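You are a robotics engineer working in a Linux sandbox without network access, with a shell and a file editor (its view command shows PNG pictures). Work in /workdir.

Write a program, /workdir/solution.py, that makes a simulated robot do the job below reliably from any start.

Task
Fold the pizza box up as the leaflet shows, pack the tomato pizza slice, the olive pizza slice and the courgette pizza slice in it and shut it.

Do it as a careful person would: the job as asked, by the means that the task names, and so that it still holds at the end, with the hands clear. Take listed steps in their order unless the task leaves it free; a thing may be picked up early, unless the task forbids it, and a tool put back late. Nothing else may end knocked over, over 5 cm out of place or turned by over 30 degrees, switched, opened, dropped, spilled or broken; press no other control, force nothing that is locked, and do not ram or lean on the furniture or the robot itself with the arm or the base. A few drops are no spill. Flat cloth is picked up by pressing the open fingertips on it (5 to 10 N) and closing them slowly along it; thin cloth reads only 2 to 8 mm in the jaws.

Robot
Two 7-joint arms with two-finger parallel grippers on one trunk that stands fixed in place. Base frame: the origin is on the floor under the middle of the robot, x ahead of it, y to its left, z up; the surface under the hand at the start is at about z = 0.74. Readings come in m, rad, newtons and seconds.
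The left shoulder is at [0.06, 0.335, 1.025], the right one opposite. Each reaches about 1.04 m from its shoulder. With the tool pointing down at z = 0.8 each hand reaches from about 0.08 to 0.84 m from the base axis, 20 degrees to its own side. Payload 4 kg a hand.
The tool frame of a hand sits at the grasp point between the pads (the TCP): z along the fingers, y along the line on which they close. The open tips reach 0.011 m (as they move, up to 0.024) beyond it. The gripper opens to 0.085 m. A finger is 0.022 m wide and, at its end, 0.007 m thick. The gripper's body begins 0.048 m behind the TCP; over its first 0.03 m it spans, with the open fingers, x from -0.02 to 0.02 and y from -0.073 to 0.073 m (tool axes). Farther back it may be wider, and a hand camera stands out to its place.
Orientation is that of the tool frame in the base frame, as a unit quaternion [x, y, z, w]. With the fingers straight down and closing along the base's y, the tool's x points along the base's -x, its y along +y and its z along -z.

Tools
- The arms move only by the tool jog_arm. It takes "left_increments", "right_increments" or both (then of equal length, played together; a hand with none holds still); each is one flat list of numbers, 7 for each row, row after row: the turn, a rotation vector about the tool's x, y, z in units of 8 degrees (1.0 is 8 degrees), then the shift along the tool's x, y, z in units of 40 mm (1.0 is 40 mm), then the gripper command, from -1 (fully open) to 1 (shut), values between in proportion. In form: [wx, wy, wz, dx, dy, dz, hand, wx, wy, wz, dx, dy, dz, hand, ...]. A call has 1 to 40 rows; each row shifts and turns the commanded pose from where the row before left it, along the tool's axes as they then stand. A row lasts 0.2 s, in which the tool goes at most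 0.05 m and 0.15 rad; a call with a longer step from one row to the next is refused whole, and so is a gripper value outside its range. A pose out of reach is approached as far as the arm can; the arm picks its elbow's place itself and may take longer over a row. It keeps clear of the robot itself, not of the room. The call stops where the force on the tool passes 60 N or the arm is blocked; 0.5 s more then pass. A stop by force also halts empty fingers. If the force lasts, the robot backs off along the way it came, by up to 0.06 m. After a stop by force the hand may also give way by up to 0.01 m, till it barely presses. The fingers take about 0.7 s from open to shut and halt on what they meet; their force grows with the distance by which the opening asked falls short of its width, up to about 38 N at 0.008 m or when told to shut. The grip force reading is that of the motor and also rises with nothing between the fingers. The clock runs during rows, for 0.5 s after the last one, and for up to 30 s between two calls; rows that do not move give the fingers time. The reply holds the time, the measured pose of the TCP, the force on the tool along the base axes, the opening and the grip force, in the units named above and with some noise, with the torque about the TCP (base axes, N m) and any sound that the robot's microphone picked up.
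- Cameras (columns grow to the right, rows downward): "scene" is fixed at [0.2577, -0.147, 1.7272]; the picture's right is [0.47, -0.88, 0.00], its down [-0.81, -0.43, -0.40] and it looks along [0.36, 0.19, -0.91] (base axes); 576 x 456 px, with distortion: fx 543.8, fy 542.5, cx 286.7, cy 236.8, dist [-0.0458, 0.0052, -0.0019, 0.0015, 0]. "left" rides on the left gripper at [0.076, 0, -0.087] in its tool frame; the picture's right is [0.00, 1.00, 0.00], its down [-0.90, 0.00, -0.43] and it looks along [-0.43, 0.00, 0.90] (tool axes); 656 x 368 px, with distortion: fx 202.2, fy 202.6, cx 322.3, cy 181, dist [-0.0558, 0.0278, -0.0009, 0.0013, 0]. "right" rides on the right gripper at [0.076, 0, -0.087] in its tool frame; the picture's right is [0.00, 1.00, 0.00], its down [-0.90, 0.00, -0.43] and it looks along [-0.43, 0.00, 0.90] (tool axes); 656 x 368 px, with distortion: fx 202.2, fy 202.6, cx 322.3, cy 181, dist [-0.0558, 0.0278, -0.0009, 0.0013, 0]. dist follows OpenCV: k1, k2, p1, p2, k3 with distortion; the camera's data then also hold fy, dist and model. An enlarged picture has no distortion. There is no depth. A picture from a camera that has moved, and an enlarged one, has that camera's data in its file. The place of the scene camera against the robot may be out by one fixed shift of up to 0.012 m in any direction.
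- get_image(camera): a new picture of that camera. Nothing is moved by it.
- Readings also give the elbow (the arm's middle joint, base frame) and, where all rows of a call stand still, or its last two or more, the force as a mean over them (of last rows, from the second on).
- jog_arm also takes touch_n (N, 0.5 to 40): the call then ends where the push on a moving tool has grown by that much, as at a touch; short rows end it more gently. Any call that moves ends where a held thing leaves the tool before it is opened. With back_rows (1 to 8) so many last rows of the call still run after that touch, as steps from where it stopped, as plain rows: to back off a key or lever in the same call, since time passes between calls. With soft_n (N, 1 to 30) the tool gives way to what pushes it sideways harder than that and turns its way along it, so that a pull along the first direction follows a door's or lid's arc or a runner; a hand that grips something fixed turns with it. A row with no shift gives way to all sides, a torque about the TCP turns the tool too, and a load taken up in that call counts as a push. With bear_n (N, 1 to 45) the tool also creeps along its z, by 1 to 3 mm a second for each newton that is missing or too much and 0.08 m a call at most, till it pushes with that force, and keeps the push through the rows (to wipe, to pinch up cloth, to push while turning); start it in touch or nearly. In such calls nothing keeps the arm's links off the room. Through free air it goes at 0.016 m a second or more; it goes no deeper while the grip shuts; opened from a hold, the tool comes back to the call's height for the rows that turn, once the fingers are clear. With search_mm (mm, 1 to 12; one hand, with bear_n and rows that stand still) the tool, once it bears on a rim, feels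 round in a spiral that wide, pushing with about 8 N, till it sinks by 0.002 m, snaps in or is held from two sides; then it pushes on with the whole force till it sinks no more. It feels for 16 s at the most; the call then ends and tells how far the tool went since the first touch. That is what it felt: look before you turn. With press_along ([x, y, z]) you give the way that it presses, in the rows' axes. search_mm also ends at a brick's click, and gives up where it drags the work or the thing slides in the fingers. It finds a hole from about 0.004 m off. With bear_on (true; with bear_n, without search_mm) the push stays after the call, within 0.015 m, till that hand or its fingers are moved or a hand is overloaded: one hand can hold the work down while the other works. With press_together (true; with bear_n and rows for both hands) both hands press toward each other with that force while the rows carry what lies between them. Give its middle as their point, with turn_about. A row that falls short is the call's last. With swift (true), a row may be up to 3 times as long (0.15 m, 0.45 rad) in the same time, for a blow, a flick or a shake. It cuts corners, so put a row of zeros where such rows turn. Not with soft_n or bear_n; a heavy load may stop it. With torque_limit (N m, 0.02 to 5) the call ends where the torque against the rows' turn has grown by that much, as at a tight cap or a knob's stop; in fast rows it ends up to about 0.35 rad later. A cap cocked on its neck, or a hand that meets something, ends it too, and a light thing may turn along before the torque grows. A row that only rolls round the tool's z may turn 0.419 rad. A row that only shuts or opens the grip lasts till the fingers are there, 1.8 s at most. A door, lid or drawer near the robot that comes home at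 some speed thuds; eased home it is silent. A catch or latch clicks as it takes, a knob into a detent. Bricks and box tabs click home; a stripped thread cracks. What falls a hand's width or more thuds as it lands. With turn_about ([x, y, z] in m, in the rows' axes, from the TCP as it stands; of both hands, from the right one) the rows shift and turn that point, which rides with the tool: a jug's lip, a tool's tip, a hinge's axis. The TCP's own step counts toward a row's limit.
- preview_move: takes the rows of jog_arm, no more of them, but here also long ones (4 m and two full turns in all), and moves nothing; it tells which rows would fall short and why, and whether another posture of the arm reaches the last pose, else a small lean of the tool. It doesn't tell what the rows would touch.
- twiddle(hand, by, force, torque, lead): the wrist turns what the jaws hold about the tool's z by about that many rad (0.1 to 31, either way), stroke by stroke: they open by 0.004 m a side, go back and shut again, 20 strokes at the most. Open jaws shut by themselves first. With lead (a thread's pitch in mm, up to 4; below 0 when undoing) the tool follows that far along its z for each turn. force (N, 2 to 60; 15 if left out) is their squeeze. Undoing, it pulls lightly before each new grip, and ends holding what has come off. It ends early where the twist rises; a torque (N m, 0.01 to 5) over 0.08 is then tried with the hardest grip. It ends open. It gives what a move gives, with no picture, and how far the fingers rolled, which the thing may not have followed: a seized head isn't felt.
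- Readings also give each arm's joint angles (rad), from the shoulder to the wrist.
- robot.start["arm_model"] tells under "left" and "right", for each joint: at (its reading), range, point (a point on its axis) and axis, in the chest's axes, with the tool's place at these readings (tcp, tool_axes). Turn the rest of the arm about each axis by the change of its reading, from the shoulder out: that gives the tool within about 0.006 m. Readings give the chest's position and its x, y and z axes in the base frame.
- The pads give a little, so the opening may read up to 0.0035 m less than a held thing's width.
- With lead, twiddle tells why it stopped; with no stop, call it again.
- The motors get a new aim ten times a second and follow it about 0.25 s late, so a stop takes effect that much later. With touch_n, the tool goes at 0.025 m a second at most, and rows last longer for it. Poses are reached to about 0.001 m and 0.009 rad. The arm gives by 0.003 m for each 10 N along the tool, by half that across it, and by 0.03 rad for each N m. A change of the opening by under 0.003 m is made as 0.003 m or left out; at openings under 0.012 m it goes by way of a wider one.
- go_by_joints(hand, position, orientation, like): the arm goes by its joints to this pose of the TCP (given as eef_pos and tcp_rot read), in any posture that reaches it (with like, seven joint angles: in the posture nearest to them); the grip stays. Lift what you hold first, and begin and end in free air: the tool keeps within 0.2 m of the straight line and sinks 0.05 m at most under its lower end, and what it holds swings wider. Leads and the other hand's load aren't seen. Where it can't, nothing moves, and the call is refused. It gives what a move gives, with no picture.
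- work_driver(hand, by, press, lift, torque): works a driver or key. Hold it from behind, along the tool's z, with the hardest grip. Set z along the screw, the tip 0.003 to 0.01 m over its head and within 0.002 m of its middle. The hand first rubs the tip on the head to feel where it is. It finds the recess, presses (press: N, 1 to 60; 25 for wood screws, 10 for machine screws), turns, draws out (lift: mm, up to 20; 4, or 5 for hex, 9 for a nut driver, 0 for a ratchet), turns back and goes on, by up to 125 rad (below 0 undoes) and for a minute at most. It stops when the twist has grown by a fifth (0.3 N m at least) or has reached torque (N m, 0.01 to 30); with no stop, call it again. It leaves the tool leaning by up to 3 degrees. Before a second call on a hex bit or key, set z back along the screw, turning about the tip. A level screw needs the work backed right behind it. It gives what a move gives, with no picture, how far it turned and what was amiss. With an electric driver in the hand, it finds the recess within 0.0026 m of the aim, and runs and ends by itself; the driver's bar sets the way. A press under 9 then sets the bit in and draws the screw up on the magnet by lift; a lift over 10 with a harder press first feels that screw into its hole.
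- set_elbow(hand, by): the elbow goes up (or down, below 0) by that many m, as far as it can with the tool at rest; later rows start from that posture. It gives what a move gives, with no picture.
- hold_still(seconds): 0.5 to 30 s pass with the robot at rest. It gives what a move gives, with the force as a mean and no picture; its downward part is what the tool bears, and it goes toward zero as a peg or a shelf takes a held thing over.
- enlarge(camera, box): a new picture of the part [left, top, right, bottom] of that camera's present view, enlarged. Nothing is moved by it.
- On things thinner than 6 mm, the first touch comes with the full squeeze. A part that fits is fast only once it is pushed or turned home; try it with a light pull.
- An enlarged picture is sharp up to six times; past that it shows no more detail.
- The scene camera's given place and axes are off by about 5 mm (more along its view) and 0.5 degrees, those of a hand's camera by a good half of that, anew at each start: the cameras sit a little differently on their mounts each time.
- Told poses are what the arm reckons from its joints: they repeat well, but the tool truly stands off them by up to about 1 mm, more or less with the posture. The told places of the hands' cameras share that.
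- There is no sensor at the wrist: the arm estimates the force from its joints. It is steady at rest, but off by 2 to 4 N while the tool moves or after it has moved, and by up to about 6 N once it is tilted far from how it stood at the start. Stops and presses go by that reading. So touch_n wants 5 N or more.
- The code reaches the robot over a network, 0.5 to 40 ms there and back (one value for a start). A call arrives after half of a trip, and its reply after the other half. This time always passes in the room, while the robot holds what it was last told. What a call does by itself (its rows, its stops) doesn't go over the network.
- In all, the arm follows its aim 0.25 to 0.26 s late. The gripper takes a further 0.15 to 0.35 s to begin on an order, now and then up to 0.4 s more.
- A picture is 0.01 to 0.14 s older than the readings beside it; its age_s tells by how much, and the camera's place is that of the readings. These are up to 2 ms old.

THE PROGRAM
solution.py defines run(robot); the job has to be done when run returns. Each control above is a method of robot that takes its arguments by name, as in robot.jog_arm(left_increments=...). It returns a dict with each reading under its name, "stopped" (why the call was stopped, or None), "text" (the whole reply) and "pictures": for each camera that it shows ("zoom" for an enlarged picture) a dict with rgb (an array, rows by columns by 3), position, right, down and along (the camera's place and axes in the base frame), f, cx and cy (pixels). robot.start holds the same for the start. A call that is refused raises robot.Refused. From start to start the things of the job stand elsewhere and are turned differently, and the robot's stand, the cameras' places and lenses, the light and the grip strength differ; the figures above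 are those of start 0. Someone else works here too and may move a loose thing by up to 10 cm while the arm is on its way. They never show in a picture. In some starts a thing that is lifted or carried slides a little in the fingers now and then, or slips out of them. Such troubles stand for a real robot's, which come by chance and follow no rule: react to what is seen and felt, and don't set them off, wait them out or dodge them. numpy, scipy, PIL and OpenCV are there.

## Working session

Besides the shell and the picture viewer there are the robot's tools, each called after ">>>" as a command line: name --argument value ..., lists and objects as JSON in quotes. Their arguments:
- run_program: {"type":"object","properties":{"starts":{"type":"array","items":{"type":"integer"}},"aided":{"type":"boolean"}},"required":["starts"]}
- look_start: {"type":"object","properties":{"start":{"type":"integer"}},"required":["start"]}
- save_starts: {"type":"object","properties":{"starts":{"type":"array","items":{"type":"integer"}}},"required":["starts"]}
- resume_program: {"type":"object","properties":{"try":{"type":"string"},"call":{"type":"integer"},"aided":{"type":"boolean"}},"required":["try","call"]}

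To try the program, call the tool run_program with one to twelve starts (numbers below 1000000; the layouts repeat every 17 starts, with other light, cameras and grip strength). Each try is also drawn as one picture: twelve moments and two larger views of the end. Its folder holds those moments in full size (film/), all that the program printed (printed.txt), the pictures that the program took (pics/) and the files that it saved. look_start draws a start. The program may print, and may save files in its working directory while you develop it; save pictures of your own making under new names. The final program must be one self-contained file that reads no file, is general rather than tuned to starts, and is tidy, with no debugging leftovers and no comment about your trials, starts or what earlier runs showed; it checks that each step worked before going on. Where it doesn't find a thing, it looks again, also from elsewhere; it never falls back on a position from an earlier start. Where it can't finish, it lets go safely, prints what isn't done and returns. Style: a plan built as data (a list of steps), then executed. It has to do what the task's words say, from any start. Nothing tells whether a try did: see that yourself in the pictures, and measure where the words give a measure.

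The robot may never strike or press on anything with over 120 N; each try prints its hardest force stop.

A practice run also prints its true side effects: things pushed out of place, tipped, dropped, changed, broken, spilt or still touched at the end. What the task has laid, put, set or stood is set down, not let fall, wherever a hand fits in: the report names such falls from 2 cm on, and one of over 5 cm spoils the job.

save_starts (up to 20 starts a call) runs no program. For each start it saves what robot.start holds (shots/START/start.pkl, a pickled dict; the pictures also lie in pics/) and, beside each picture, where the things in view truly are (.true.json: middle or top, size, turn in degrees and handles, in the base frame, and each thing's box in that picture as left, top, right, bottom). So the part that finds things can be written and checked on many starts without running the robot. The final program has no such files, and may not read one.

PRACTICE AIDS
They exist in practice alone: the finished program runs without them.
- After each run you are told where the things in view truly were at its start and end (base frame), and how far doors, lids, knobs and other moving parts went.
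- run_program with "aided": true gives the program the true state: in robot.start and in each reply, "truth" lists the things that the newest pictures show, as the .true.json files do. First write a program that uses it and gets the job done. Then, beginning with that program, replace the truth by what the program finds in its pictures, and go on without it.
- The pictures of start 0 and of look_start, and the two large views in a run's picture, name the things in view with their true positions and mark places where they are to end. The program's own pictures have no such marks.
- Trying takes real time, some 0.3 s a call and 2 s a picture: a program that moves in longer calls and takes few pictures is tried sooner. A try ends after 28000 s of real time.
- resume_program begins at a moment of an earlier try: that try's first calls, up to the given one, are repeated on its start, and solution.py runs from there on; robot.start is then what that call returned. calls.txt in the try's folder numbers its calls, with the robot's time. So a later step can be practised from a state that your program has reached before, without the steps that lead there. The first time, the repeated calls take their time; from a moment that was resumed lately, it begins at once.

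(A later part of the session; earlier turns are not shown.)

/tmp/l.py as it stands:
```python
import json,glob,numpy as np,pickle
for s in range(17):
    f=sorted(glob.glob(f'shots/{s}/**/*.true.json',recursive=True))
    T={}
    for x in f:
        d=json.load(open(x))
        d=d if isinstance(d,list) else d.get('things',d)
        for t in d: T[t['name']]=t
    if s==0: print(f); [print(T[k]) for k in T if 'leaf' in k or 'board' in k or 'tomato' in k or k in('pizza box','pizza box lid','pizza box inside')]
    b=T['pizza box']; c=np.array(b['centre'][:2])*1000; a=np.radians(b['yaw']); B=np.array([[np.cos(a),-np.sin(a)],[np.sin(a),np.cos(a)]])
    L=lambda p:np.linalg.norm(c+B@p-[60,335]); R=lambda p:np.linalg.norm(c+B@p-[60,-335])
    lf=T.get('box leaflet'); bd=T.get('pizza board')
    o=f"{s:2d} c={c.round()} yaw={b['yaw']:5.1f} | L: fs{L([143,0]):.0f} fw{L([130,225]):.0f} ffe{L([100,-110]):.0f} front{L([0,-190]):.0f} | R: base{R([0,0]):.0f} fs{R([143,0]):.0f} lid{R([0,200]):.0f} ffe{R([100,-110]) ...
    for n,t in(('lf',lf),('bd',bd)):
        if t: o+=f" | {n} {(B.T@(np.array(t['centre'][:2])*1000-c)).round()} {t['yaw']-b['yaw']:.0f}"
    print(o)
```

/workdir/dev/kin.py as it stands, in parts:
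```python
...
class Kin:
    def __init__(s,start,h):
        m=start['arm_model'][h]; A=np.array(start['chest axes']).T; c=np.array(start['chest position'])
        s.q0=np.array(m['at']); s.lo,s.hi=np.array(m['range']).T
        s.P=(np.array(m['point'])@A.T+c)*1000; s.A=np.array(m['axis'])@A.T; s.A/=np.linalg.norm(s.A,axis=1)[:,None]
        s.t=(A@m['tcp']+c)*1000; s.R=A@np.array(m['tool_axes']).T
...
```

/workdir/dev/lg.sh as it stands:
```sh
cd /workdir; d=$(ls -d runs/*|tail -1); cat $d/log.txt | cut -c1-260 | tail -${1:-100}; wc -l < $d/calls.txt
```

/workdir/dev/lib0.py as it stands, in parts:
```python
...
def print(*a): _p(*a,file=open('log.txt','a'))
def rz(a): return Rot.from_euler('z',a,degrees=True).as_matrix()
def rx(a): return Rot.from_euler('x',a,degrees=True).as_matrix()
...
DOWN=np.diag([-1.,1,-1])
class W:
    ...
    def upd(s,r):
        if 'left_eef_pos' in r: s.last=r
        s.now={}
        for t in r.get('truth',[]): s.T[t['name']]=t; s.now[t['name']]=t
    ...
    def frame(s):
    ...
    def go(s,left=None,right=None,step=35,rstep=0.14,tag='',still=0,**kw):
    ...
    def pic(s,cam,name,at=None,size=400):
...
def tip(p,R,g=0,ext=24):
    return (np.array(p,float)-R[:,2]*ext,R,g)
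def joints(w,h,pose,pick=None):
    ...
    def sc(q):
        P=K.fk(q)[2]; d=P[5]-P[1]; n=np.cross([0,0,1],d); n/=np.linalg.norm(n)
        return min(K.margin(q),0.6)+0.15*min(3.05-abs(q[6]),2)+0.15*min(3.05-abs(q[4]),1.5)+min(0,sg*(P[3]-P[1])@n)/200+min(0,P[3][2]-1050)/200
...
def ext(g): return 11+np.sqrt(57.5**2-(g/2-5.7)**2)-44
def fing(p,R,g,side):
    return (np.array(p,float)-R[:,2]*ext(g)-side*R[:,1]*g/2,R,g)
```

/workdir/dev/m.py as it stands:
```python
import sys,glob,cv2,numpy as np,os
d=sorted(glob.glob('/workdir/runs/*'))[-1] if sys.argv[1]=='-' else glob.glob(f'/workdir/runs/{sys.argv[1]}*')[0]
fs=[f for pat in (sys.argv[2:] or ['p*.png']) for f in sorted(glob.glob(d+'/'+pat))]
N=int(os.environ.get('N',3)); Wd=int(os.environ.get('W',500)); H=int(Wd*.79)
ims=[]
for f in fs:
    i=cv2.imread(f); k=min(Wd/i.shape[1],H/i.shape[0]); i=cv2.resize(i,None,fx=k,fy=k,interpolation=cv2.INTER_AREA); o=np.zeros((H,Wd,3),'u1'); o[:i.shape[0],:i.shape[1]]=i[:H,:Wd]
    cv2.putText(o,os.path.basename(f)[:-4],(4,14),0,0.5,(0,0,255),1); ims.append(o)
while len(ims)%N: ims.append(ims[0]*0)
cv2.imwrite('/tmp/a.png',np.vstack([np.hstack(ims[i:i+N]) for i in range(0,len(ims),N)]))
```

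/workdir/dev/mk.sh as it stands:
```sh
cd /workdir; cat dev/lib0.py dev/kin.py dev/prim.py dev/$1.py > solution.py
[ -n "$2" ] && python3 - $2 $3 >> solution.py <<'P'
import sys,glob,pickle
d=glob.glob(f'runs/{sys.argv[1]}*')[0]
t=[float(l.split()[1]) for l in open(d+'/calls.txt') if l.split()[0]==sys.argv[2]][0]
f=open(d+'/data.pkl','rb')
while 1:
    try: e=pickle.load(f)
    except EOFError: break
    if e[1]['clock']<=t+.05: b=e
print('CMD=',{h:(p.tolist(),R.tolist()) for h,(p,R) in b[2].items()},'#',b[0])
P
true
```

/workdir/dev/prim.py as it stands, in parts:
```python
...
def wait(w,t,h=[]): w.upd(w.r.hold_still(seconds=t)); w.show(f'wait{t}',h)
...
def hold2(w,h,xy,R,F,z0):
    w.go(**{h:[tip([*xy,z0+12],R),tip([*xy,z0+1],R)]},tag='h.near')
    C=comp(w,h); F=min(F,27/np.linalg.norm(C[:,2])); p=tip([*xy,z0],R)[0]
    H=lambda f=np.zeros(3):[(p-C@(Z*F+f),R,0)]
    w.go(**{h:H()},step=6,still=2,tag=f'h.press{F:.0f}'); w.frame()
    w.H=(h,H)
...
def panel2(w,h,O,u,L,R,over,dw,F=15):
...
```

```bash
cd /workdir; sh dev/lg.sh 70; N=3 W=500 python3 dev/m.py -
```

```text
544 flap0 r: e-0.5,0.5,-0.4 F0.8,2.4,-1.3  | bw=90.5 fw=89.5 lbe=90.0 llw=95.2 ls=89.8 l=64.3 lf=52.9 rbe=90.0 rlw=93.2 rs=89.8 wt=93.0 box=594,209,8.0,0
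546 take r: e-0.2,0.1,-0.6 F-1.4,1.5,2.0  | l=67.3 lf=58.0 box=594,211,8.0,0
549 behind l: e-0.0,1.1,1.1 F0.9,0.8,-0.5  | bw=90.2 lbe=89.8 l=66.6 lf=59.6 rbe=89.8 box=594,212,8.0,0
550 f80 r: e-0.3,-0.4,0.8 F-0.3,1.1,2.8  | bw=90.0 iw=86.2 lbe=89.6 lfe=89.6 l=66.4 lf=76.0 rbe=89.6
552 f102 r: e-0.2,-0.8,-0.0 F1.0,0.5,1.1  | bw=89.2 l=67.0 lf=95.5
554 l76 r: e0.1,-0.4,0.5 F0.5,-0.7,0.7  | bw=89.9 l=75.0 lf=96.9
556 away r: e-0.6,0.0,0.4 F-0.7,1.4,-0.3  | bw=53.1 lbe=87.2 l=39.0 rbe=88.4 box=599,182,8.0,0
558 top r: e-0.2,0.1,-0.2 F0.0,2.2,0.0  | bw=52.0 lbe=87.1 lf=53.4 box=599,181,8.0,0
560 z85 r: e0.1,0.2,-0.1 F-0.1,1.9,0.9  | bw=51.9 box=599,180,8.0,0
562 z75 r: e-0.0,0.1,0.2 F0.7,2.5,0.8  | bw=51.8
563 z65 r: e0.0,-0.3,0.0 F1.0,1.1,1.1  | bw=51.7
564 z58 r: e-0.1,-0.1,-0.2 F1.4,1.7,1.6  | 
566 z54 r: e0.0,-0.2,0.2 F0.7,1.0,1.2  | 
567 z51 r: e0.0,-0.2,0.0 F0.2,1.7,1.2  | bw=51.6
574 wait7  | 
579 leftaway l: e0.5,0.3,1.1 F0.8,0.1,0.1  | lbe=86.9
580 up56 r: e-0.1,-0.2,0.2 F-0.5,3.0,-0.6  | 
581 up60 r: e-0.2,-0.3,0.1 F-0.6,2.3,0.4  | 
583 up70 r: e0.1,-0.5,0.1 F-0.2,2.3,0.0  | 
586 up130 r: e-0.4,-1.2,0.4 F0.1,2.5,-0.3  | bw=49.5
617 wait30  | 
648 wait30  | 
236
```

View /tmp/a.png

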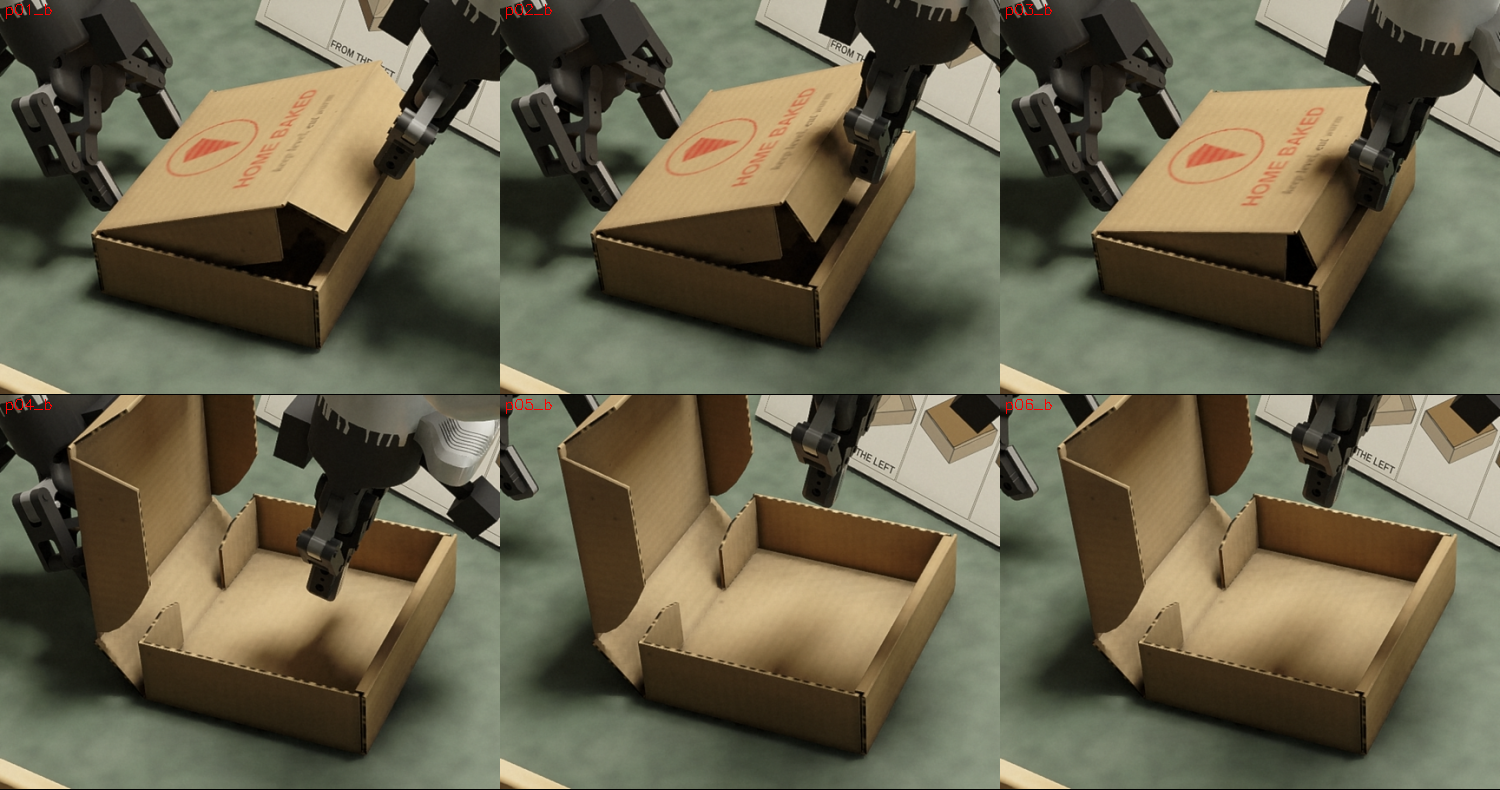

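```bash
cd /workdir
cd dev; cat > e31.py <<'E'
def run(robot):
    w=W(robot); w.frame(); X=0
    RH=rx(35)@rz(90)@DOWN
    B=lambda y,z,g=85:(np.array([0,y,z])-RH[:,2]*ext(g)+11*RH[:,0],RH,g)
    def Fp(l,f,s,t=15):
        R=rx(t)@rz(90)@DOWN; S,C=sc(90+l); a,b=sc(90+l+f)
        return tip(np.array([0,81.5+152.9*C+s*b+1.5*a,52.6+152.9*S+s*a-1.5*b])+11*R[:,0],R)
    def lean(l): s,c=sc(l); return np.degrees(np.arccos(-(1.5-(2*c-10.6*s))/85))-l
    def S(l): return fing([0,83.5,42],rx(-lean(l))@DOWN,85,1)
    def A(l,r,g,R): s,c=sc(l); return fing([0,81.5-r*s+1.5*c,52.6+r*c+1.5*s],R,g,-1)
    R=rx(-lean(65))@DOWN
    w.go(left=[A(64,62,0,rx(-25)@rz(-90)@DOWN),A(64,62,0,R)],tag='spin',still=2)
    w.go(left=[A(64,62,g,R) for g in np.arange(5,86,5)],tag='open',still=4)
    w.go(left=[S(65)],step=5,tag='straddle',still=2)
    w.pic('scene','b',[0,0,50],350)
    w.go(right=[B(-150,30),B(-150,30,0),B(-160,125,0),Fp(64,25,36,30)],step=20,tag='flap0',still=2)
    w.go(right=[Fp(64,45,31,30),Fp(65,55,31,28),Fp(66,62,31,26)],step=6,tag='take',still=2)
    for F in ((70,80),(90,104)):
        w.go(right=[Fp(66,f,31,np.interp(f,[60,100],[26,15])) for f in F],step=6,tag=f'f{F[-1]}',still=2)
    w.go(right=[Fp(l,104,31) for l in(68,70,72,74,76)],left=[S(l) for l in(68,70,72,74,76)],step=12,tag='l76',still=2)
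    w.go(left=[S(80)],step=3,rstep=.03,tag='l80',still=2)
    w.pic('scene','b',[0,0,50],350)
    p=Fp(76,102,31)
    w.go(right=[(p[0]+[0,-35,3],p[1])],step=5,tag='away',still=2)
    for l in (84,88,91,94): w.go(left=[S(l)],step=4,rstep=.03,tag=f'l{l}',still=2)
    w.pic('scene','b',[0,0,50],350)
    wait(w,7)
    p=S(92)
    for z in(2,6,15,80): w.go(left=[(p[0]+[0,z/2,z],p[1])],step=4,tag=f'up{z}',still=2)
    w.pic('scene','b',[0,0,50],350)
    wait(w,30); wait(w,30)
    w.pic('scene','b',[0,0,50],350)
E
cd ..; sh dev/mk.sh e31 043 207
```

```text
(no output)
```

>>> resume_program --try "043_start11" --call 207 --aided true

```text
start 11: the program ran to its end; ended at 648 s after 27 calls; force stops 0; side effects: none; picture: runs/045_start11/film.png
truly, at the start (base frame, m): pizza box middle [0.589, 0.226, 0.741], turned 0.0 degrees; tomato pizza slice middle [0.524, -0.095, 0.762], turned -154.0 degrees; pizza box inside top [0.589, 0.227, 0.743], turned 0.0 degrees; olive pizza slice middle [0.555, -0.167, 0.762], turned -160.0 degrees; courgette pizza slice middle [0.585, -0.239, 0.762], turned -160.0 degrees; pizza board middle [0.555, -0.167, 0.746], turned -157.0 degrees; pizza box back wall middle [0.589, 0.333, 0.741], turned to -0.0 degrees (shut 90.0, open 0.0); pizza box left back ear middle [0.472, 0.332, 0.741], turned to 0.0 degrees (shut 90.0, open 0.0); pizza box left side middle [0.472, 0.225, 0.741], turned to 0.0 degrees (shut 90.0, open 0.0); pizza box lid middle [0.588, 0.435, 0.741], turned to 0.0 degrees (shut 90.0, open 0.0); pizza box left lid wing middle [0.482, 0.438, 0.741], turned to 0.0 degrees (shut 90.0, open 0.0); pizza box right back ear middle [0.706, 0.333, 0.741], turned to 0.0 degrees (shut 90.0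, open 0.0); pizza box right side middle [0.706, 0.226, 0.741], turned to 0.0 degrees (shut 90.0, open 0.0); pizza box right lid wing middle [0.695, 0.439, 0.741], turned to 0.0 degrees (shut 90.0, open 0.0); pizza box front wall middle [0.59, 0.118, 0.741], turned to -0.0 degrees (shut 90.0, open 0.0); pizza box left front ear middle [0.473, 0.118, 0.741], turned to -0.0 degrees (shut 90.0, open 0.0)
truly, at the end (base frame, m): pizza box middle [0.595, 0.207, 0.742], turned 8.0 degrees; tomato pizza slice middle [0.524, -0.095, 0.762], turned -154.0 degrees; pizza box wall top middle [0.606, 0.129, 0.792], turned to 92.9 degrees (shut 90.0, open 0.0); pizza box front wall middle [0.607, 0.126, 0.767], turned to 89.5 degrees (shut 90.0, open 0.0); pizza box inner wall middle [0.606, 0.133, 0.767], turned to 86.3 degrees (shut 90.0, open 0.0); pizza box lid flap middle [0.605, 0.138, 0.765], turned to 84.9 degrees (shut 90.0, open 0.0); pizza box left front ear middle [0.545, 0.121, 0.767], turned to 89.6 degrees (shut 90.0, open 0.0); pizza box back wall middle [0.583, 0.289, 0.767], turned to 87.7 degrees (shut 90.0, open 0.0); pizza box lid middle [0.594, 0.214, 0.789], turned to 94.8 degrees (shut 90.0, open 0.0); pizza box left lid wing middle [0.51, 0.199, 0.769], turned to 94.6 degrees (shut 90.0, open 0.0); pizza box right lid wing middle [0.679, 0.224, 0.769], turned to 92.8 degrees (shut 90.0, open 0.0); pizza box right side middle [0.686, 0.22, 0.767], turned to 89.8 degrees (shut 90.0, open 0.0); pizza box left side middle [0.504, 0.194, 0.767], turned to 89.8 degrees (shut 90.0, open 0.0); box leaflet middle [0.877, 0.151, 0.873], turned -106.0 degrees; pizza board middle [0.555, -0.167, 0.746], turned -157.0 degrees; cat puzzle board middle [0.62, 0.22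, 0.468], turned -90.0 degrees
truly, parts that move: pizza box back wall turns from 90 (shut) to 0 (open) degrees: -0 at the start, -0 to 90.5 on the way, 87.7 at the end; pizza box left back ear turns from 90 (shut) to 0 (open) degrees: 0 at the start, 0 to 90.1 on the way, 89.5 at the end; pizza box left side turns from 90 (shut) to 0 (open) degrees: 0 at the start, 0 to 89.8 on the way, 89.8 at the end; pizza box lid turns from 90 (shut) to 0 (open) degrees: 0 at the start, 0 to 94.8 on the way, 94.8 at the end; pizza box left lid wing turns from 90 (shut) to 0 (open) degrees: 0 at the start, 0 to 95.2 on the way, 94.6 at the end; pizza box right back ear turns from 90 (shut) to 0 (open) degrees: 0 at the start, 0 to 90.4 on the way, 89.5 at the end; pizza box right side turns from 90 (shut) to 0 (open) degrees: 0 at the start, 0 to 89.8 on the way, 89.8 at the end; pizza box right lid wing turns from 90 (shut) to 0 (open) degrees: 0 at the start, 0 to 93.2 on the way, 92.8 at the end
```

```bash
cd /workdir; sh dev/lg.sh 70; N=3 W=500 python3 dev/m.py -
```

```text
544 spin l: e0.6,0.7,1.5 F2.4,0.9,1.3  | bw=90.5 fw=89.5 lbe=90.0 llw=95.2 ls=89.8 l=61.2 lf=52.8 rbe=90.0 rlw=93.2 rs=89.8 wt=93.0 box=595,210,8.0,0
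549 open l: e0.7,-0.3,1.1 F0.9,2.2,0.4  | l=61.7 lf=52.7
551 straddle l: e0.7,-0.3,1.0 F2.4,0.9,1.2  | l=63.1
555 flap0 r: e-0.5,0.9,-0.0 F0.2,1.0,-0.2  | iw=86.2 lfe=89.6
557 take r: e0.1,-0.1,-0.5 F1.4,-0.1,2.2  | l=65.5 lf=59.4 box=595,213,8.0,0
558 f80 r: e-0.0,-0.3,0.1 F-0.1,-0.1,0.9  | bw=90.1 lbe=89.7 l=65.4 lf=76.1 rbe=89.7 box=594,212,8.0,0
560 f104 r: e-0.4,-0.6,0.1 F2.8,-0.5,1.8  | bw=89.6 lbe=89.6 lf=97.6 rbe=89.6 box=594,212,9.0,0
562 l76 l: e1.0,-0.0,0.9 F-0.8,1.8,0.8 r: e-0.3,-0.2,-0.5 F0.3,-0.5,0.4  | bw=90.4 lbe=89.9 l=74.7 lf=98.2 rbe=89.9 box=594,213,8.0,0
563 l80 l: e0.6,0.3,2.4 F0.4,2.3,3.0  | bw=90.3 lbe=89.8 l=77.4 lf=97.1 rbe=89.8 box=594,212,8.0,0
566 away r: e0.2,-0.2,-0.1 F-0.5,1.7,0.6  | bw=89.3 fw=89.4 lbe=89.6 l=79.4 lf=95.7 rbe=89.6 box=595,211,8.0,0
567 l84 l: e-0.0,-0.5,1.2 F0.7,-0.1,1.3  | bw=86.9 lbe=89.4 llw=94.9 l=85.5 lf=91.6 rbe=89.4 rlw=93.0 box=595,208,8.0,0
569 l88 l: e0.3,-0.1,0.7 F-0.1,0.3,2.6  | bw=87.3 llw=94.7 l=89.3 lf=89.6 rlw=92.8
570 l91 l: e0.7,-0.1,0.6 F0.3,-1.5,1.1  | bw=87.5 fw=89.5 llw=94.6 l=92.4 lf=87.2 box=595,207,8.0,0
571 l94 l: e0.8,-0.2,1.0 F1.0,-0.0,1.8  | bw=87.7 iw=86.3 lbe=89.5 l=94.8 lf=84.9 rbe=89.5
579 wait7  | wt=92.9
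580 up2 l: e0.2,-0.3,0.4 F0.9,0.6,-1.4  | 
581 up6 l: e0.7,-0.3,0.1 F0.7,-0.7,-0.4  | 
583 up15 l: e-0.0,-0.5,-0.3 F0.5,-0.4,0.1  | 
587 up80 l: e0.3,-1.1,0.6 F1.0,-0.9,0.4  | 
618 wait30  | 
648 wait30  | 
234
```

View /tmp/a.png

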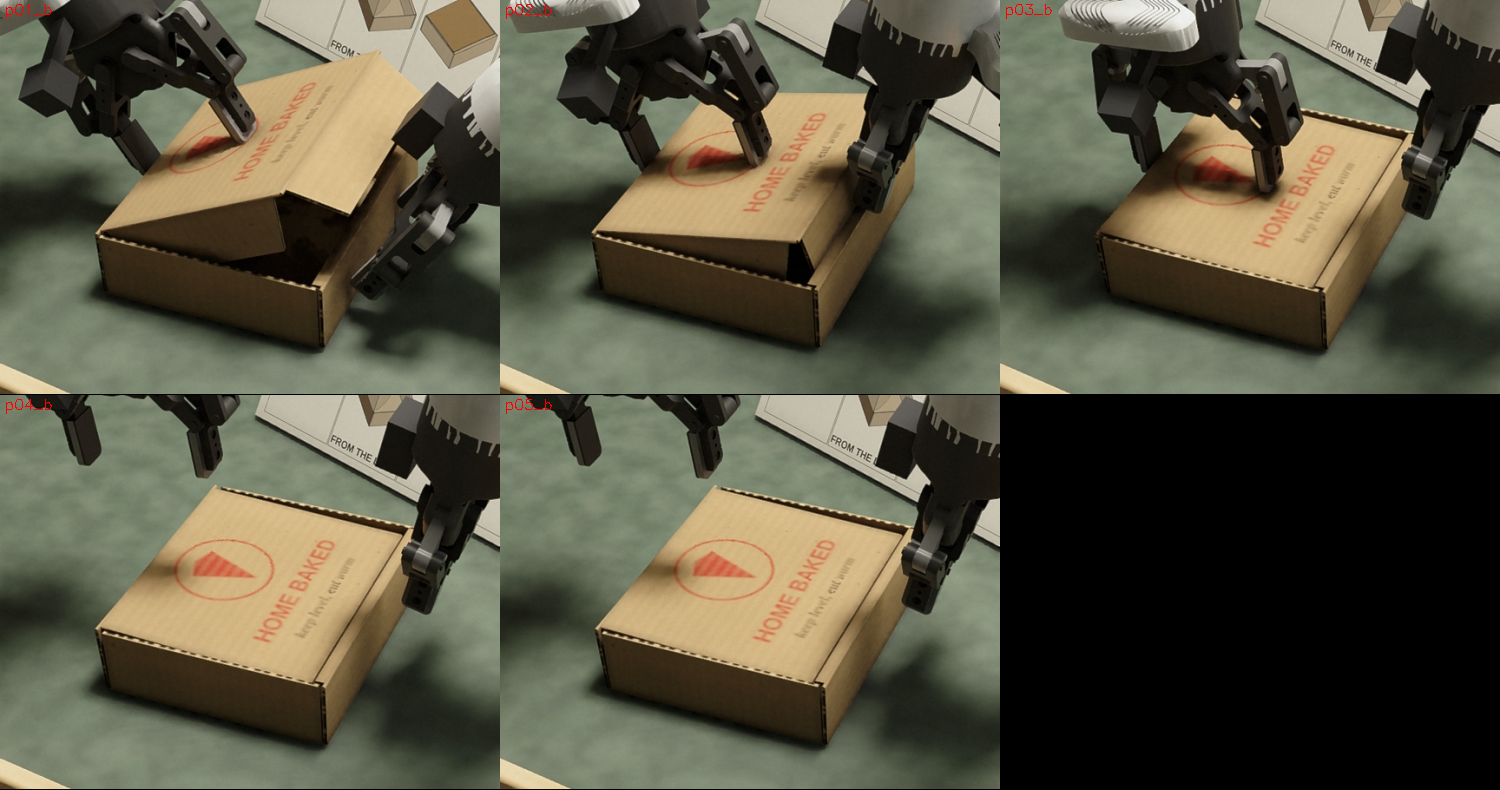

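```bash
cd /workdir
cp /tmp/l.py dev/l.py; python3 /tmp/l.py; python3 - <<'P'
import pickle,json,glob,cv2,numpy as np
ims=[]
for n in range(17):
    s=pickle.load(open(f'/workdir/shots/{n}/start.pkl','rb')); c=s['pictures']['scene']
    k=0.27;W,H=int(1500*k),int(1100*k)
    u,v=np.meshgrid(np.arange(W),np.arange(H)); P=np.dstack([1100-v/k,800-u/k,740+0*u])/1000
    D=P-c['position'];z=D@c['along'];x=D@c['right']/z;y=D@c['down']/z
    im=cv2.remap(c['rgb'],(c['f']*x+c['cx']).astype('f4'),(c['f']*y+c['cy']).astype('f4'),cv2.INTER_LINEAR)[...,::-1].copy()
    pr=lambda x,y:(int((800-y)*k),int((1100-x)*k))
    for sy in(335,-335): cv2.circle(im,pr(60,sy),int(730*k),(0,0,255),1); cv2.circle(im,pr(60,sy),3,(0,0,255),-1)
    cv2.putText(im,str(n),(4,18),0,.7,(0,255,255),2); ims.append(im)
ims+=[ims[0]*0]*3
cv2.imwrite('/tmp/a.png',np.vstack([np.hstack(ims[i:i+4]) for i in range(0,20,4)]))
P
```

```text
['shots/0/pics/000_left.true.json', 'shots/0/pics/000_right.true.json', 'shots/0/pics/000_scene.true.json']
{'name': 'pizza box', 'centre': [0.581, 0.099, 0.741], 'size': [0.183, 0.163, 0.003], 'yaw': -11.0, 'tilt': 0, 'foot_top_z': [0.74, 0.743], 'box': [193, 191, 317, 305]}
{'name': 'tomato pizza slice', 'centre': [0.662, -0.339, 0.762], 'size': [0.1, 0.042, 0.02], 'yaw': -7.0, 'tilt': 0, 'foot_top_z': [0.752, 0.772]}
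{'name': 'pizza box inside', 'top': [0.581, 0.101, 0.743], 'size': [0.156, 0.126], 'yaw': -11.0}
{'name': 'pizza board', 'centre': [0.676, -0.262, 0.746], 'size': [0.15, 0.24, 0.012], 'yaw': -10.0, 'tilt': 0, 'foot_top_z': [0.74, 0.752], 'box': [373, 225, 479, 325]}
{'name': 'pizza box lid', 'centre': [0.621, 0.304, 0.741], 'moves': 'turns', 'axis': [0.98, -0.19, 0.0], 'pivot': [0.606, 0.229, 0.741], 'now': 0.0, 'shut_open': [90.0, 0.0], 'box': [124, 158, 234, 237]}
 0 c=[581.  99.] yaw=-11.0 | L: fs712 fw693 ffe700 front643 | R: base678 fs776 lid843 ffe672 | bd [ 162. -336.] 1
 1 c=[643. 270.] yaw=  4.0 | L: fs728 fw717 ffe711 front648 | R: base840 fs951 lid985 ffe854
 2 c=[499.  14.] yaw= -8.0 | L: fs673 fw610 ffe686 front655 | R: base561 fs667 lid719 ffe570 | bd [ 164. -306.] 135
 3 c=[494. 223.] yaw= 25.0 | L: fs566 fw480 ffe596 front588 | R: base707 fs837 lid818 ffe759
 4 c=[591. 157.] yaw= -9.0 | L: fs701 fw695 ffe683 front620 | R: base724 fs820 lid890 ffe714 | bd [  41. -371.] -44
 5 c=[617. 170.] yaw=-30.0 | L: fs721 fw783 ffe665 front567 | R: base752 fs807 lid944 ffe690 | bd [ 161. -299.] -142
 6 c=[602. 168.] yaw= 11.0 | L: fs697 fw632 ffe709 front678 | R: base739 fs864 lid862 ffe780
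 7 c=[505. 241.] yaw= -1.0 | L: fs596 fw593 ffe581 front525 | R: base728 fs821 lid896 ffe714 | bd [  71. -393.] -123
 8 c=[538. 250.] yaw= -5.0 | L: fs628 fw640 ffe603 front537 | R: base755 fs844 lid928 ffe735 | bd [  88. -417.] 52
 9 c=[557. 192.] yaw=-17.0 | L: fs660 fw688 ffe625 front548 | R: base724 fs798 lid908 ffe684 | bd [  11. -386.] -14
10 c=[489.  90.] yaw= -1.0 | L: fs623 fw563 ffe636 front609 | R: base604 fs711 lid760 ffe613 | lf [309.  15.] -90 | bd [  94. -414.] -84
11 c=[589. 226.] yaw=  0.0 | L: fs681 fw669 ffe666 front608 | R: base771 fs875 lid927 ffe774 | bd [ -34. -393.] -157
12 c=[636. 193.] yaw= 19.0 | L: fs718 fw636 ffe738 front714 | R: base781 fs914 lid880 ffe841
13 c=[511. 175.] yaw= 13.0 | L: fs604 fw534 ffe623 front602 | R: base681 fs802 lid813 ffe714 | bd [   2. -392.] 123
14 c=[599. 178.] yaw=  3.0 | L: fs698 fw661 ffe696 front649 | R: base744 fs858 lid887 ffe763 | bd [ -32. -279.] -99
15 c=[567. 169.] yaw= 19.0 | L: fs653 fw564 ffe680 front666 | R: base715 fs846 lid822 ffe770 | bd [-124. -351.] -21
16 c=[633. 184.] yaw=  6.0 | L: fs728 fw684 ffe728 front683 | R: base773 fs893 lid906 ffe803 | bd [  -6. -330.] -4
```

View /tmp/a.png

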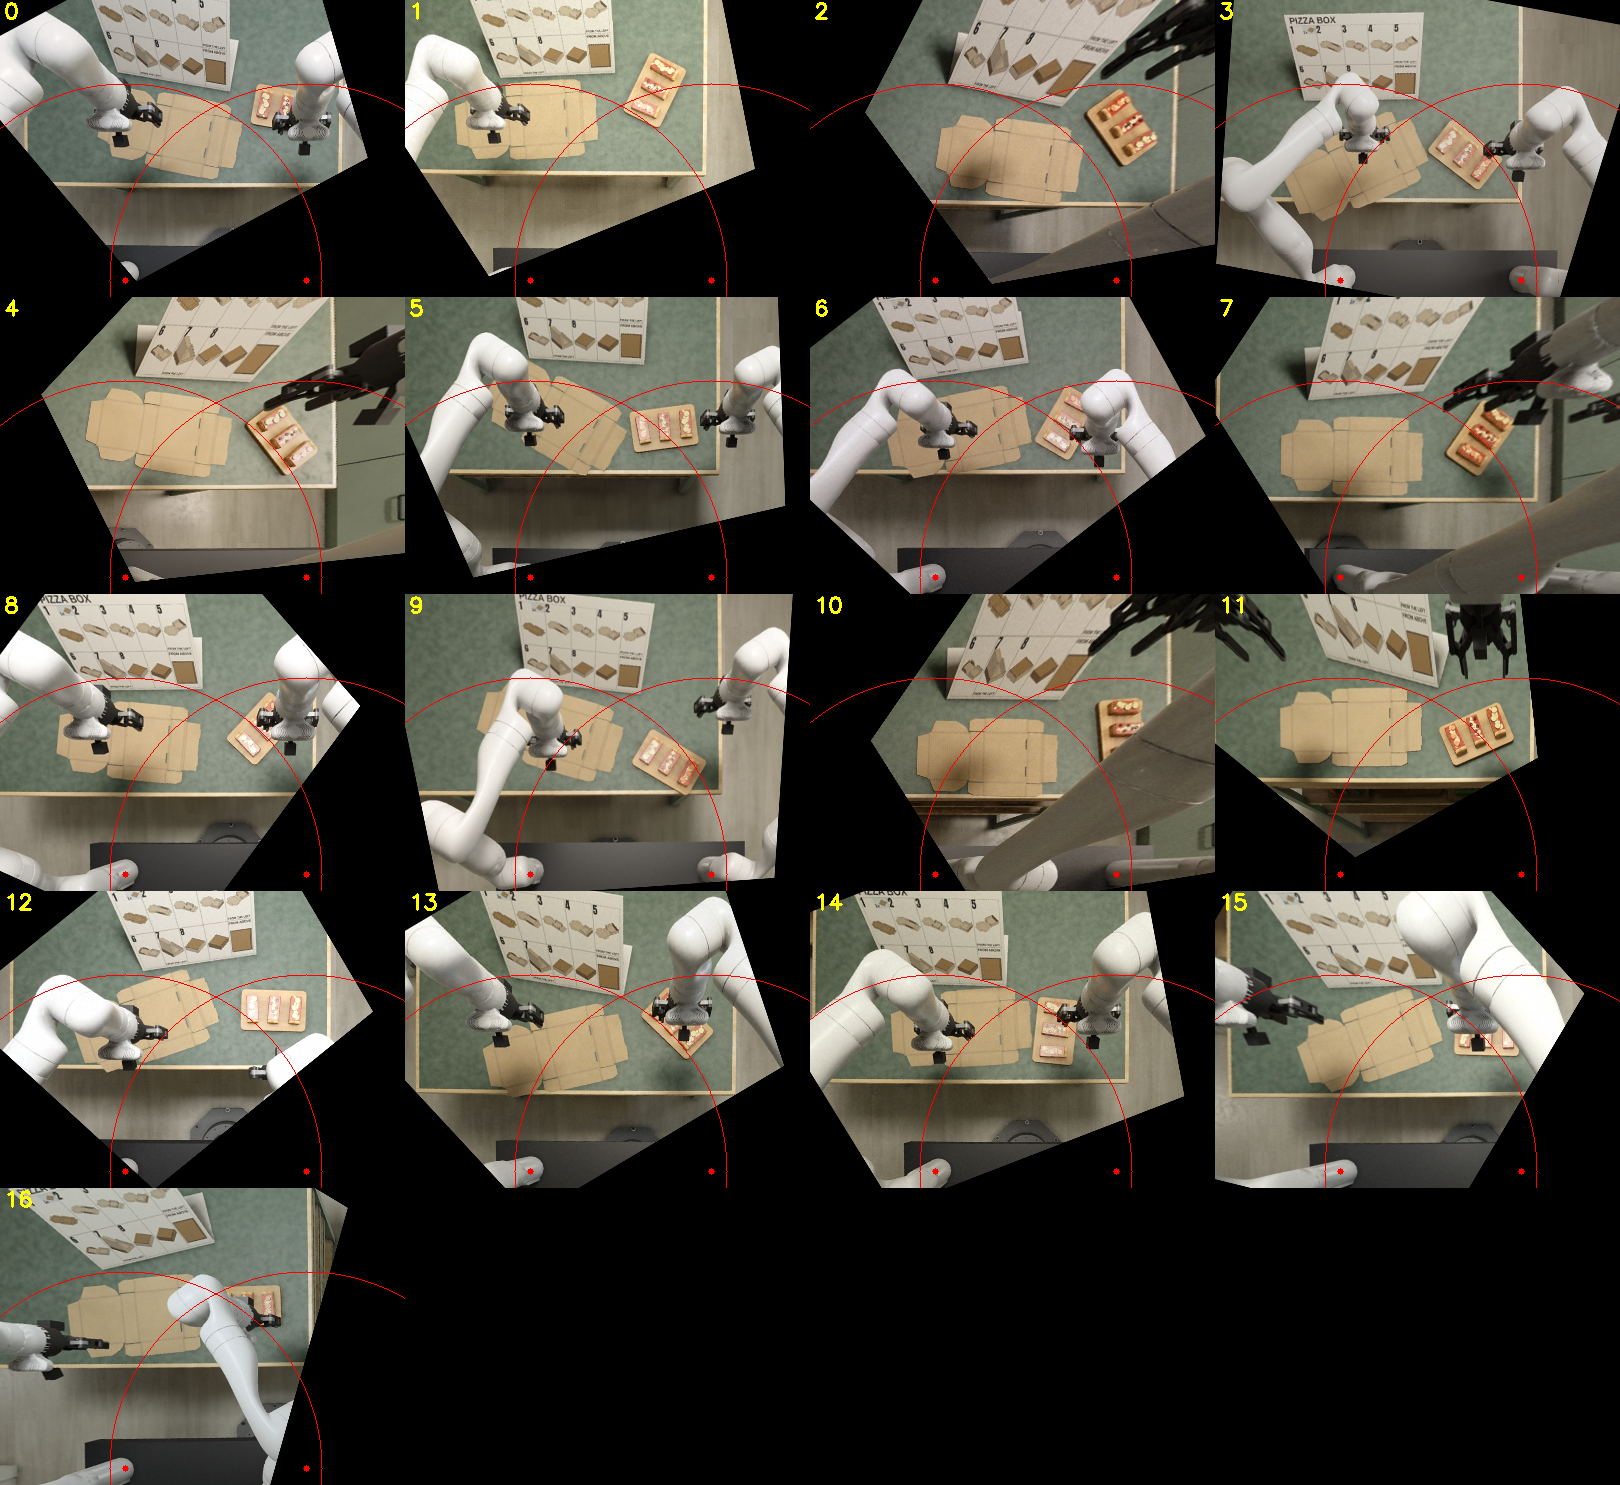

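```bash
cd /workdir
python3 - <<'P'
import pickle,cv2,numpy as np
ims=[]
for n in (0,1,2,3,5,12,15,16):
    s=pickle.load(open(f'/workdir/shots/{n}/start.pkl','rb'))
    for h in('left','right'):
        im=cv2.resize(s['pictures'][h]['rgb'][...,::-1],None,fx=.62,fy=.62,interpolation=cv2.INTER_AREA); cv2.putText(im,f'{n}{h[0]}',(4,18),0,.7,(0,255,255),2); ims.append(im)
cv2.imwrite('/tmp/a.png',np.vstack([np.hstack(ims[i:i+4]) for i in range(0,16,4)]))
print({k:v for k,v in s['pictures']['left'].items() if k!='rgb'})
for n in range(17):
    s=pickle.load(open(f'/workdir/shots/{n}/start.pkl','rb')); print(n,s['left_eef_pos'],s['right_eef_pos'],s['left_tcp_rot'],s['chest position'],s['pictures']['left']['rgb'].shape,s['pictures']['left']['f'])
P
```

```text
{'position': array([0.4261, 0.2064, 1.0845]), 'right': array([-0.001,  1.   ,  0.001]), 'down': array([9.021e-01, 4.000e-04, 4.316e-01]), 'along': array([ 0.4316,  0.0013, -0.9021]), 'f': 202.2, 'cx': 322.3, 'cy': 181.0, 'fy': 202.6, 'dist': array([-0.0558,  0.0278, -0.0009,  0.0013,  0.    ]), 'model': 'radial', 'age_s': 0.117}
0 [0.5211, 0.1544, 1.0226] [0.5091, -0.2702, 0.9981] [0.0, 1.0, 0.0, 0.0] [-0.0001, 0.0001, 1.0249] (368, 656, 3) 202.2
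1 [0.5448, 0.3108, 0.9929] [0.4349, -0.6195, 0.986] [-0.001, 1.0, 0.0, 0.0] [-0.0001, 0.0001, 1.0246] (368, 656, 3) 202.2
2 [0.5374, 0.0825, 1.017] [0.4569, -0.3988, 1.0219] [-0.001, 1.0, 0.0, 0.0] [0.0, -0.0002, 1.0247] (368, 656, 3) 202.2
3 [0.4924, 0.2298, 0.9883] [0.4281, -0.1677, 1.0771] [0.0, 1.0, 0.0, 0.0] [0.0002, -0.0002, 1.0247] (368, 656, 3) 202.2
4 [0.5258, 0.1385, 1.0321] [0.4945, -0.2267, 1.008] [0.0, 1.0, 0.001, 0.001] [-0.0, -0.0, 1.025] (368, 656, 3) 202.2
5 [0.504, 0.2025, 1.0527] [0.5209, -0.3208, 0.9934] [0.0, 1.0, 0.0, 0.0] [0.0, 0.0, 1.0247] (368, 656, 3) 202.2
6 [0.5183, 0.1634, 0.9929] [0.4842, -0.2478, 1.0699] [-0.001, 1.0, 0.0, 0.0] [-0.0001, 0.0001, 1.0244] (368, 656, 3) 202.2
7 [0.4976, 0.2187, 1.0619] [0.5132, -0.1768, 0.987] [-0.001, 1.0, 0.0, 0.0] [0.0002, 0.0, 1.0247] (368, 656, 3) 202.2
8 [0.5025, 0.2077, 1.0342] [0.4967, -0.2215, 1.0553] [-0.001, 1.0, 0.0, 0.0] [0.0, 0.0002, 1.0248] (368, 656, 3) 202.2
9 [0.4173, 0.1926, 1.0754] [0.5199, -0.2641, 1.0337] [0.0, 1.0, 0.0, 0.001] [-0.0001, -0.0001, 1.0248] (368, 656, 3) 202.2
10 [0.5312, 0.113, 1.0251] [0.576, -0.3869, 0.9735] [0.0, 1.0, 0.001, 0.0] [0.0001, -0.0, 1.0248] (368, 656, 3) 202.2
11 [0.539, 0.3163, 0.9779] [0.498, -0.2177, 0.9738] [0.0, 1.0, -0.001, 0.0] [0.0001, 0.0001, 1.0247] (368, 656, 3) 202.2
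12 [0.519, 0.1619, 1.0221] [0.418, -0.1918, 1.0786] [0.0, 1.0, 0.0, 0.0] [-0.0, 0.0002, 1.0247] (368, 656, 3) 202.2
13 [0.4922, 0.2311, 1.0248] [0.5104, -0.187, 1.0184] [0.0, 1.0, 0.0, 0.001] [0.0001, 0.0001, 1.0247] (368, 656, 3) 202.2
14 [0.4992, 0.2158, 0.9795] [0.5239, -0.1452, 1.0202] [-0.001, 1.0, 0.001, 0.001] [-0.0001, 0.0001, 1.0247] (368, 656, 3) 202.2
15 [0.5012, 0.2097, 1.0505] [0.4857, -0.2436, 1.0546] [0.0, 1.0, 0.0, 0.0] [0.0001, 0.0, 1.0249] (368, 656, 3) 202.2
16 [0.5024, 0.2065, 0.998] [0.5632, -0.2759, 0.9804] [0.0, 1.0, 0.0, 0.0] [-0.0002, 0.0, 1.0249] (368, 656, 3) 202.2
```

View /tmp/a.png

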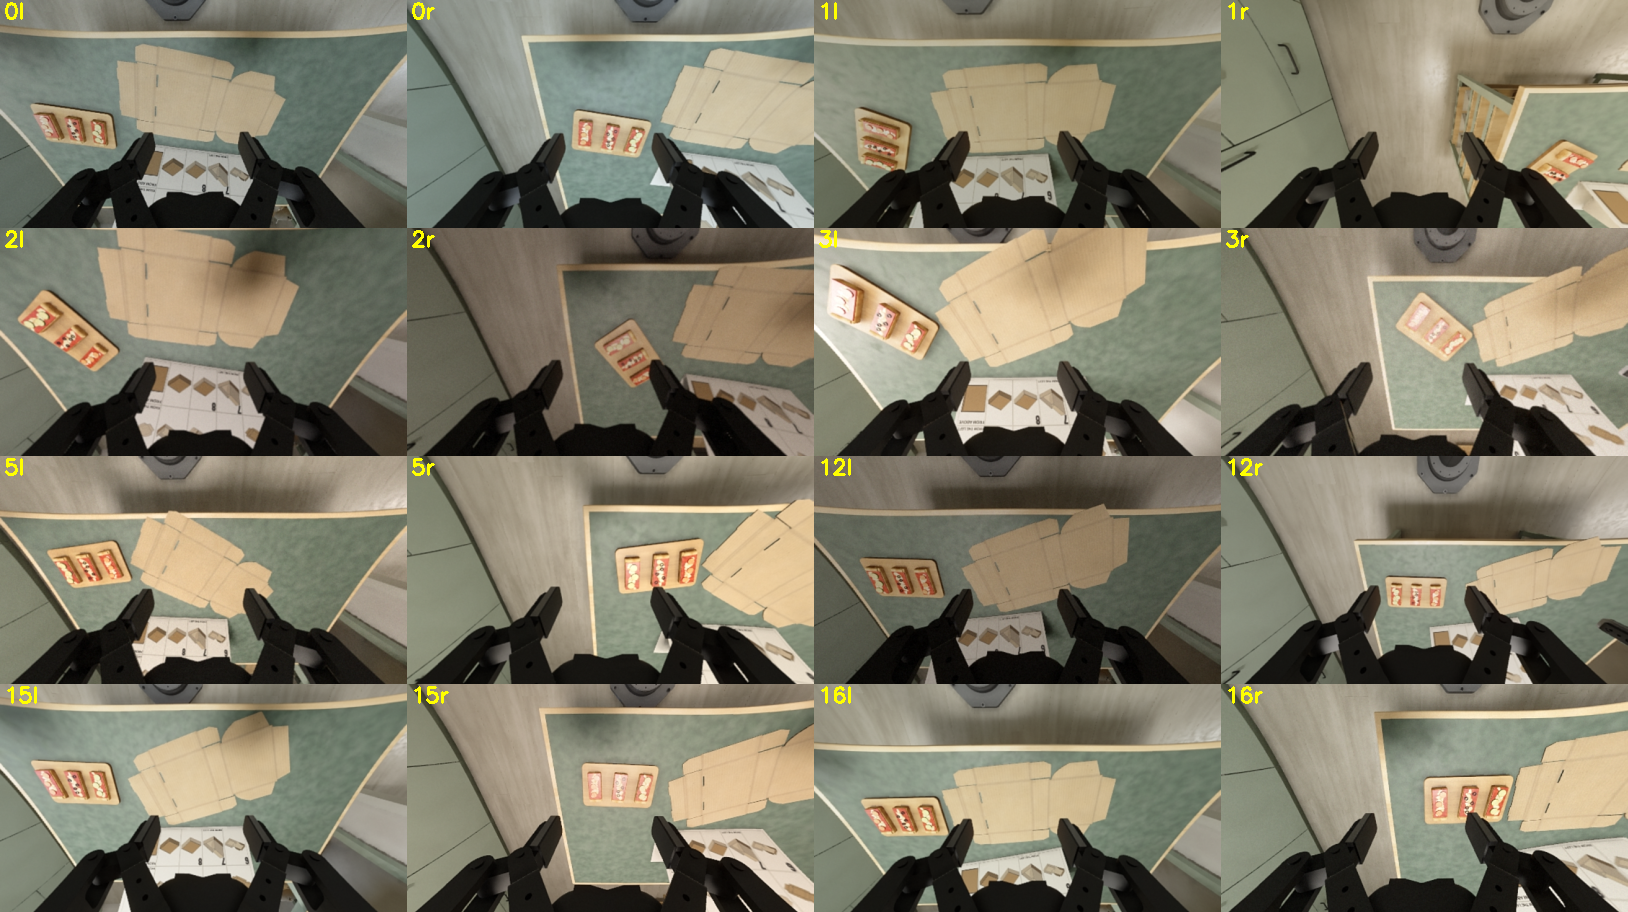

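```bash
cd /workdir/dev; cat > e32.py <<'E'
def run(robot):
    w=W(robot); w.frame(); w.lenient=1
    pickle.dump({k:v for k,v in robot.start.items()},open('start.pkl','wb'))
    w.go(right=[tip([0,-330,230],w.B.T@DOWN,85)],left=[tip([40,120,230],w.B.T@DOWN,85)],still=2); w.pic('left','l')
    w.go(left=[tip([0,160,200],rz(-90)@DOWN,85)],still=2); w.pic('left','l')
    joints(w,'left',tip([-30,60,200],rz(180)@DOWN,85)); w.pic('left','l')
    w.go(left=[tip([0,330,200],rz(180)@DOWN,0)],still=2); w.pic('left','l')
    w.go(right=[tip([0,-100,200],DOWN,85)],still=2); w.pic('right','r')
    joints(w,'right',tip([0,-120,200],rz(90)@DOWN,85)); w.pic('right','r'); w.pic('scene','s')
    w.frame(); yaw=np.degrees(np.arctan2(w.B[1,0],w.B[0,0]))
    RL=rz(-90)@DOWN; RR=rx(10)@rz(90)@DOWN
    joints(w,'left',tip([0,307,80],RL)); joints(w,'right',tip([0,-163,80],RR))
    P=lambda z:dict(left=[tip([0,307,z],RL)],right=[tip([0,-163,z+1.5],RR)])
    w.go(**P(20),still=3); w.go(**P(4),step=6); w.go(**P(-2),step=3,still=2,tag='press')
    cen=w.C+w.B@[0,70,0]; cen1=cen+[np.clip(545-cen[0],-40,40),15,0]; n=14; ways={'left':[],'right':[]}
    for i in range(1,n+1):
        B=rz(yaw+(3-yaw)*i/n); C=cen+(cen1-cen)*i/n-B@[0,70,0]
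        for h,((p,R,g),) in P(-2).items(): ways[h].append((w.B.T@(C+B@p-w.C),w.B.T@B@R,0))
    w.go(**ways,step=20,still=2,tag='drag'); print('aim',C)
    w.frame(); w.go(**P(120),step=15,tag='up',still=2); w.frame(); w.pic('left','l'); w.pic('right','r'); w.lenient=0
    RH=rx(45)@rz(-90)@DOWN
    joints(w,'left',tip([-165,10,200],DOWN))
    joints(w,'right',tip([0,-25,100],RH))
    hold2(w,'right',(0,-25),RH,22,11)
    panel2(w,'left',[-91.5,-5,0],[-1,0,0],51.5,DOWN,159,7)
    w.pic('left','l'); w.pic('right','r')
    w.go(left=[tip([-120,90,170],DOWN),tip([150,90,170],DOWN)],tag='cross'); w.frame()
    panel2(w,'left',[91.5,5,0],[1,0,0],51.5,DOWN,164,7)
    w.pic('left','l'); w.pic('right','r'); w.pic('scene','s')
E
cd ..; sh dev/mk.sh e32
```

```text
(no output)
```

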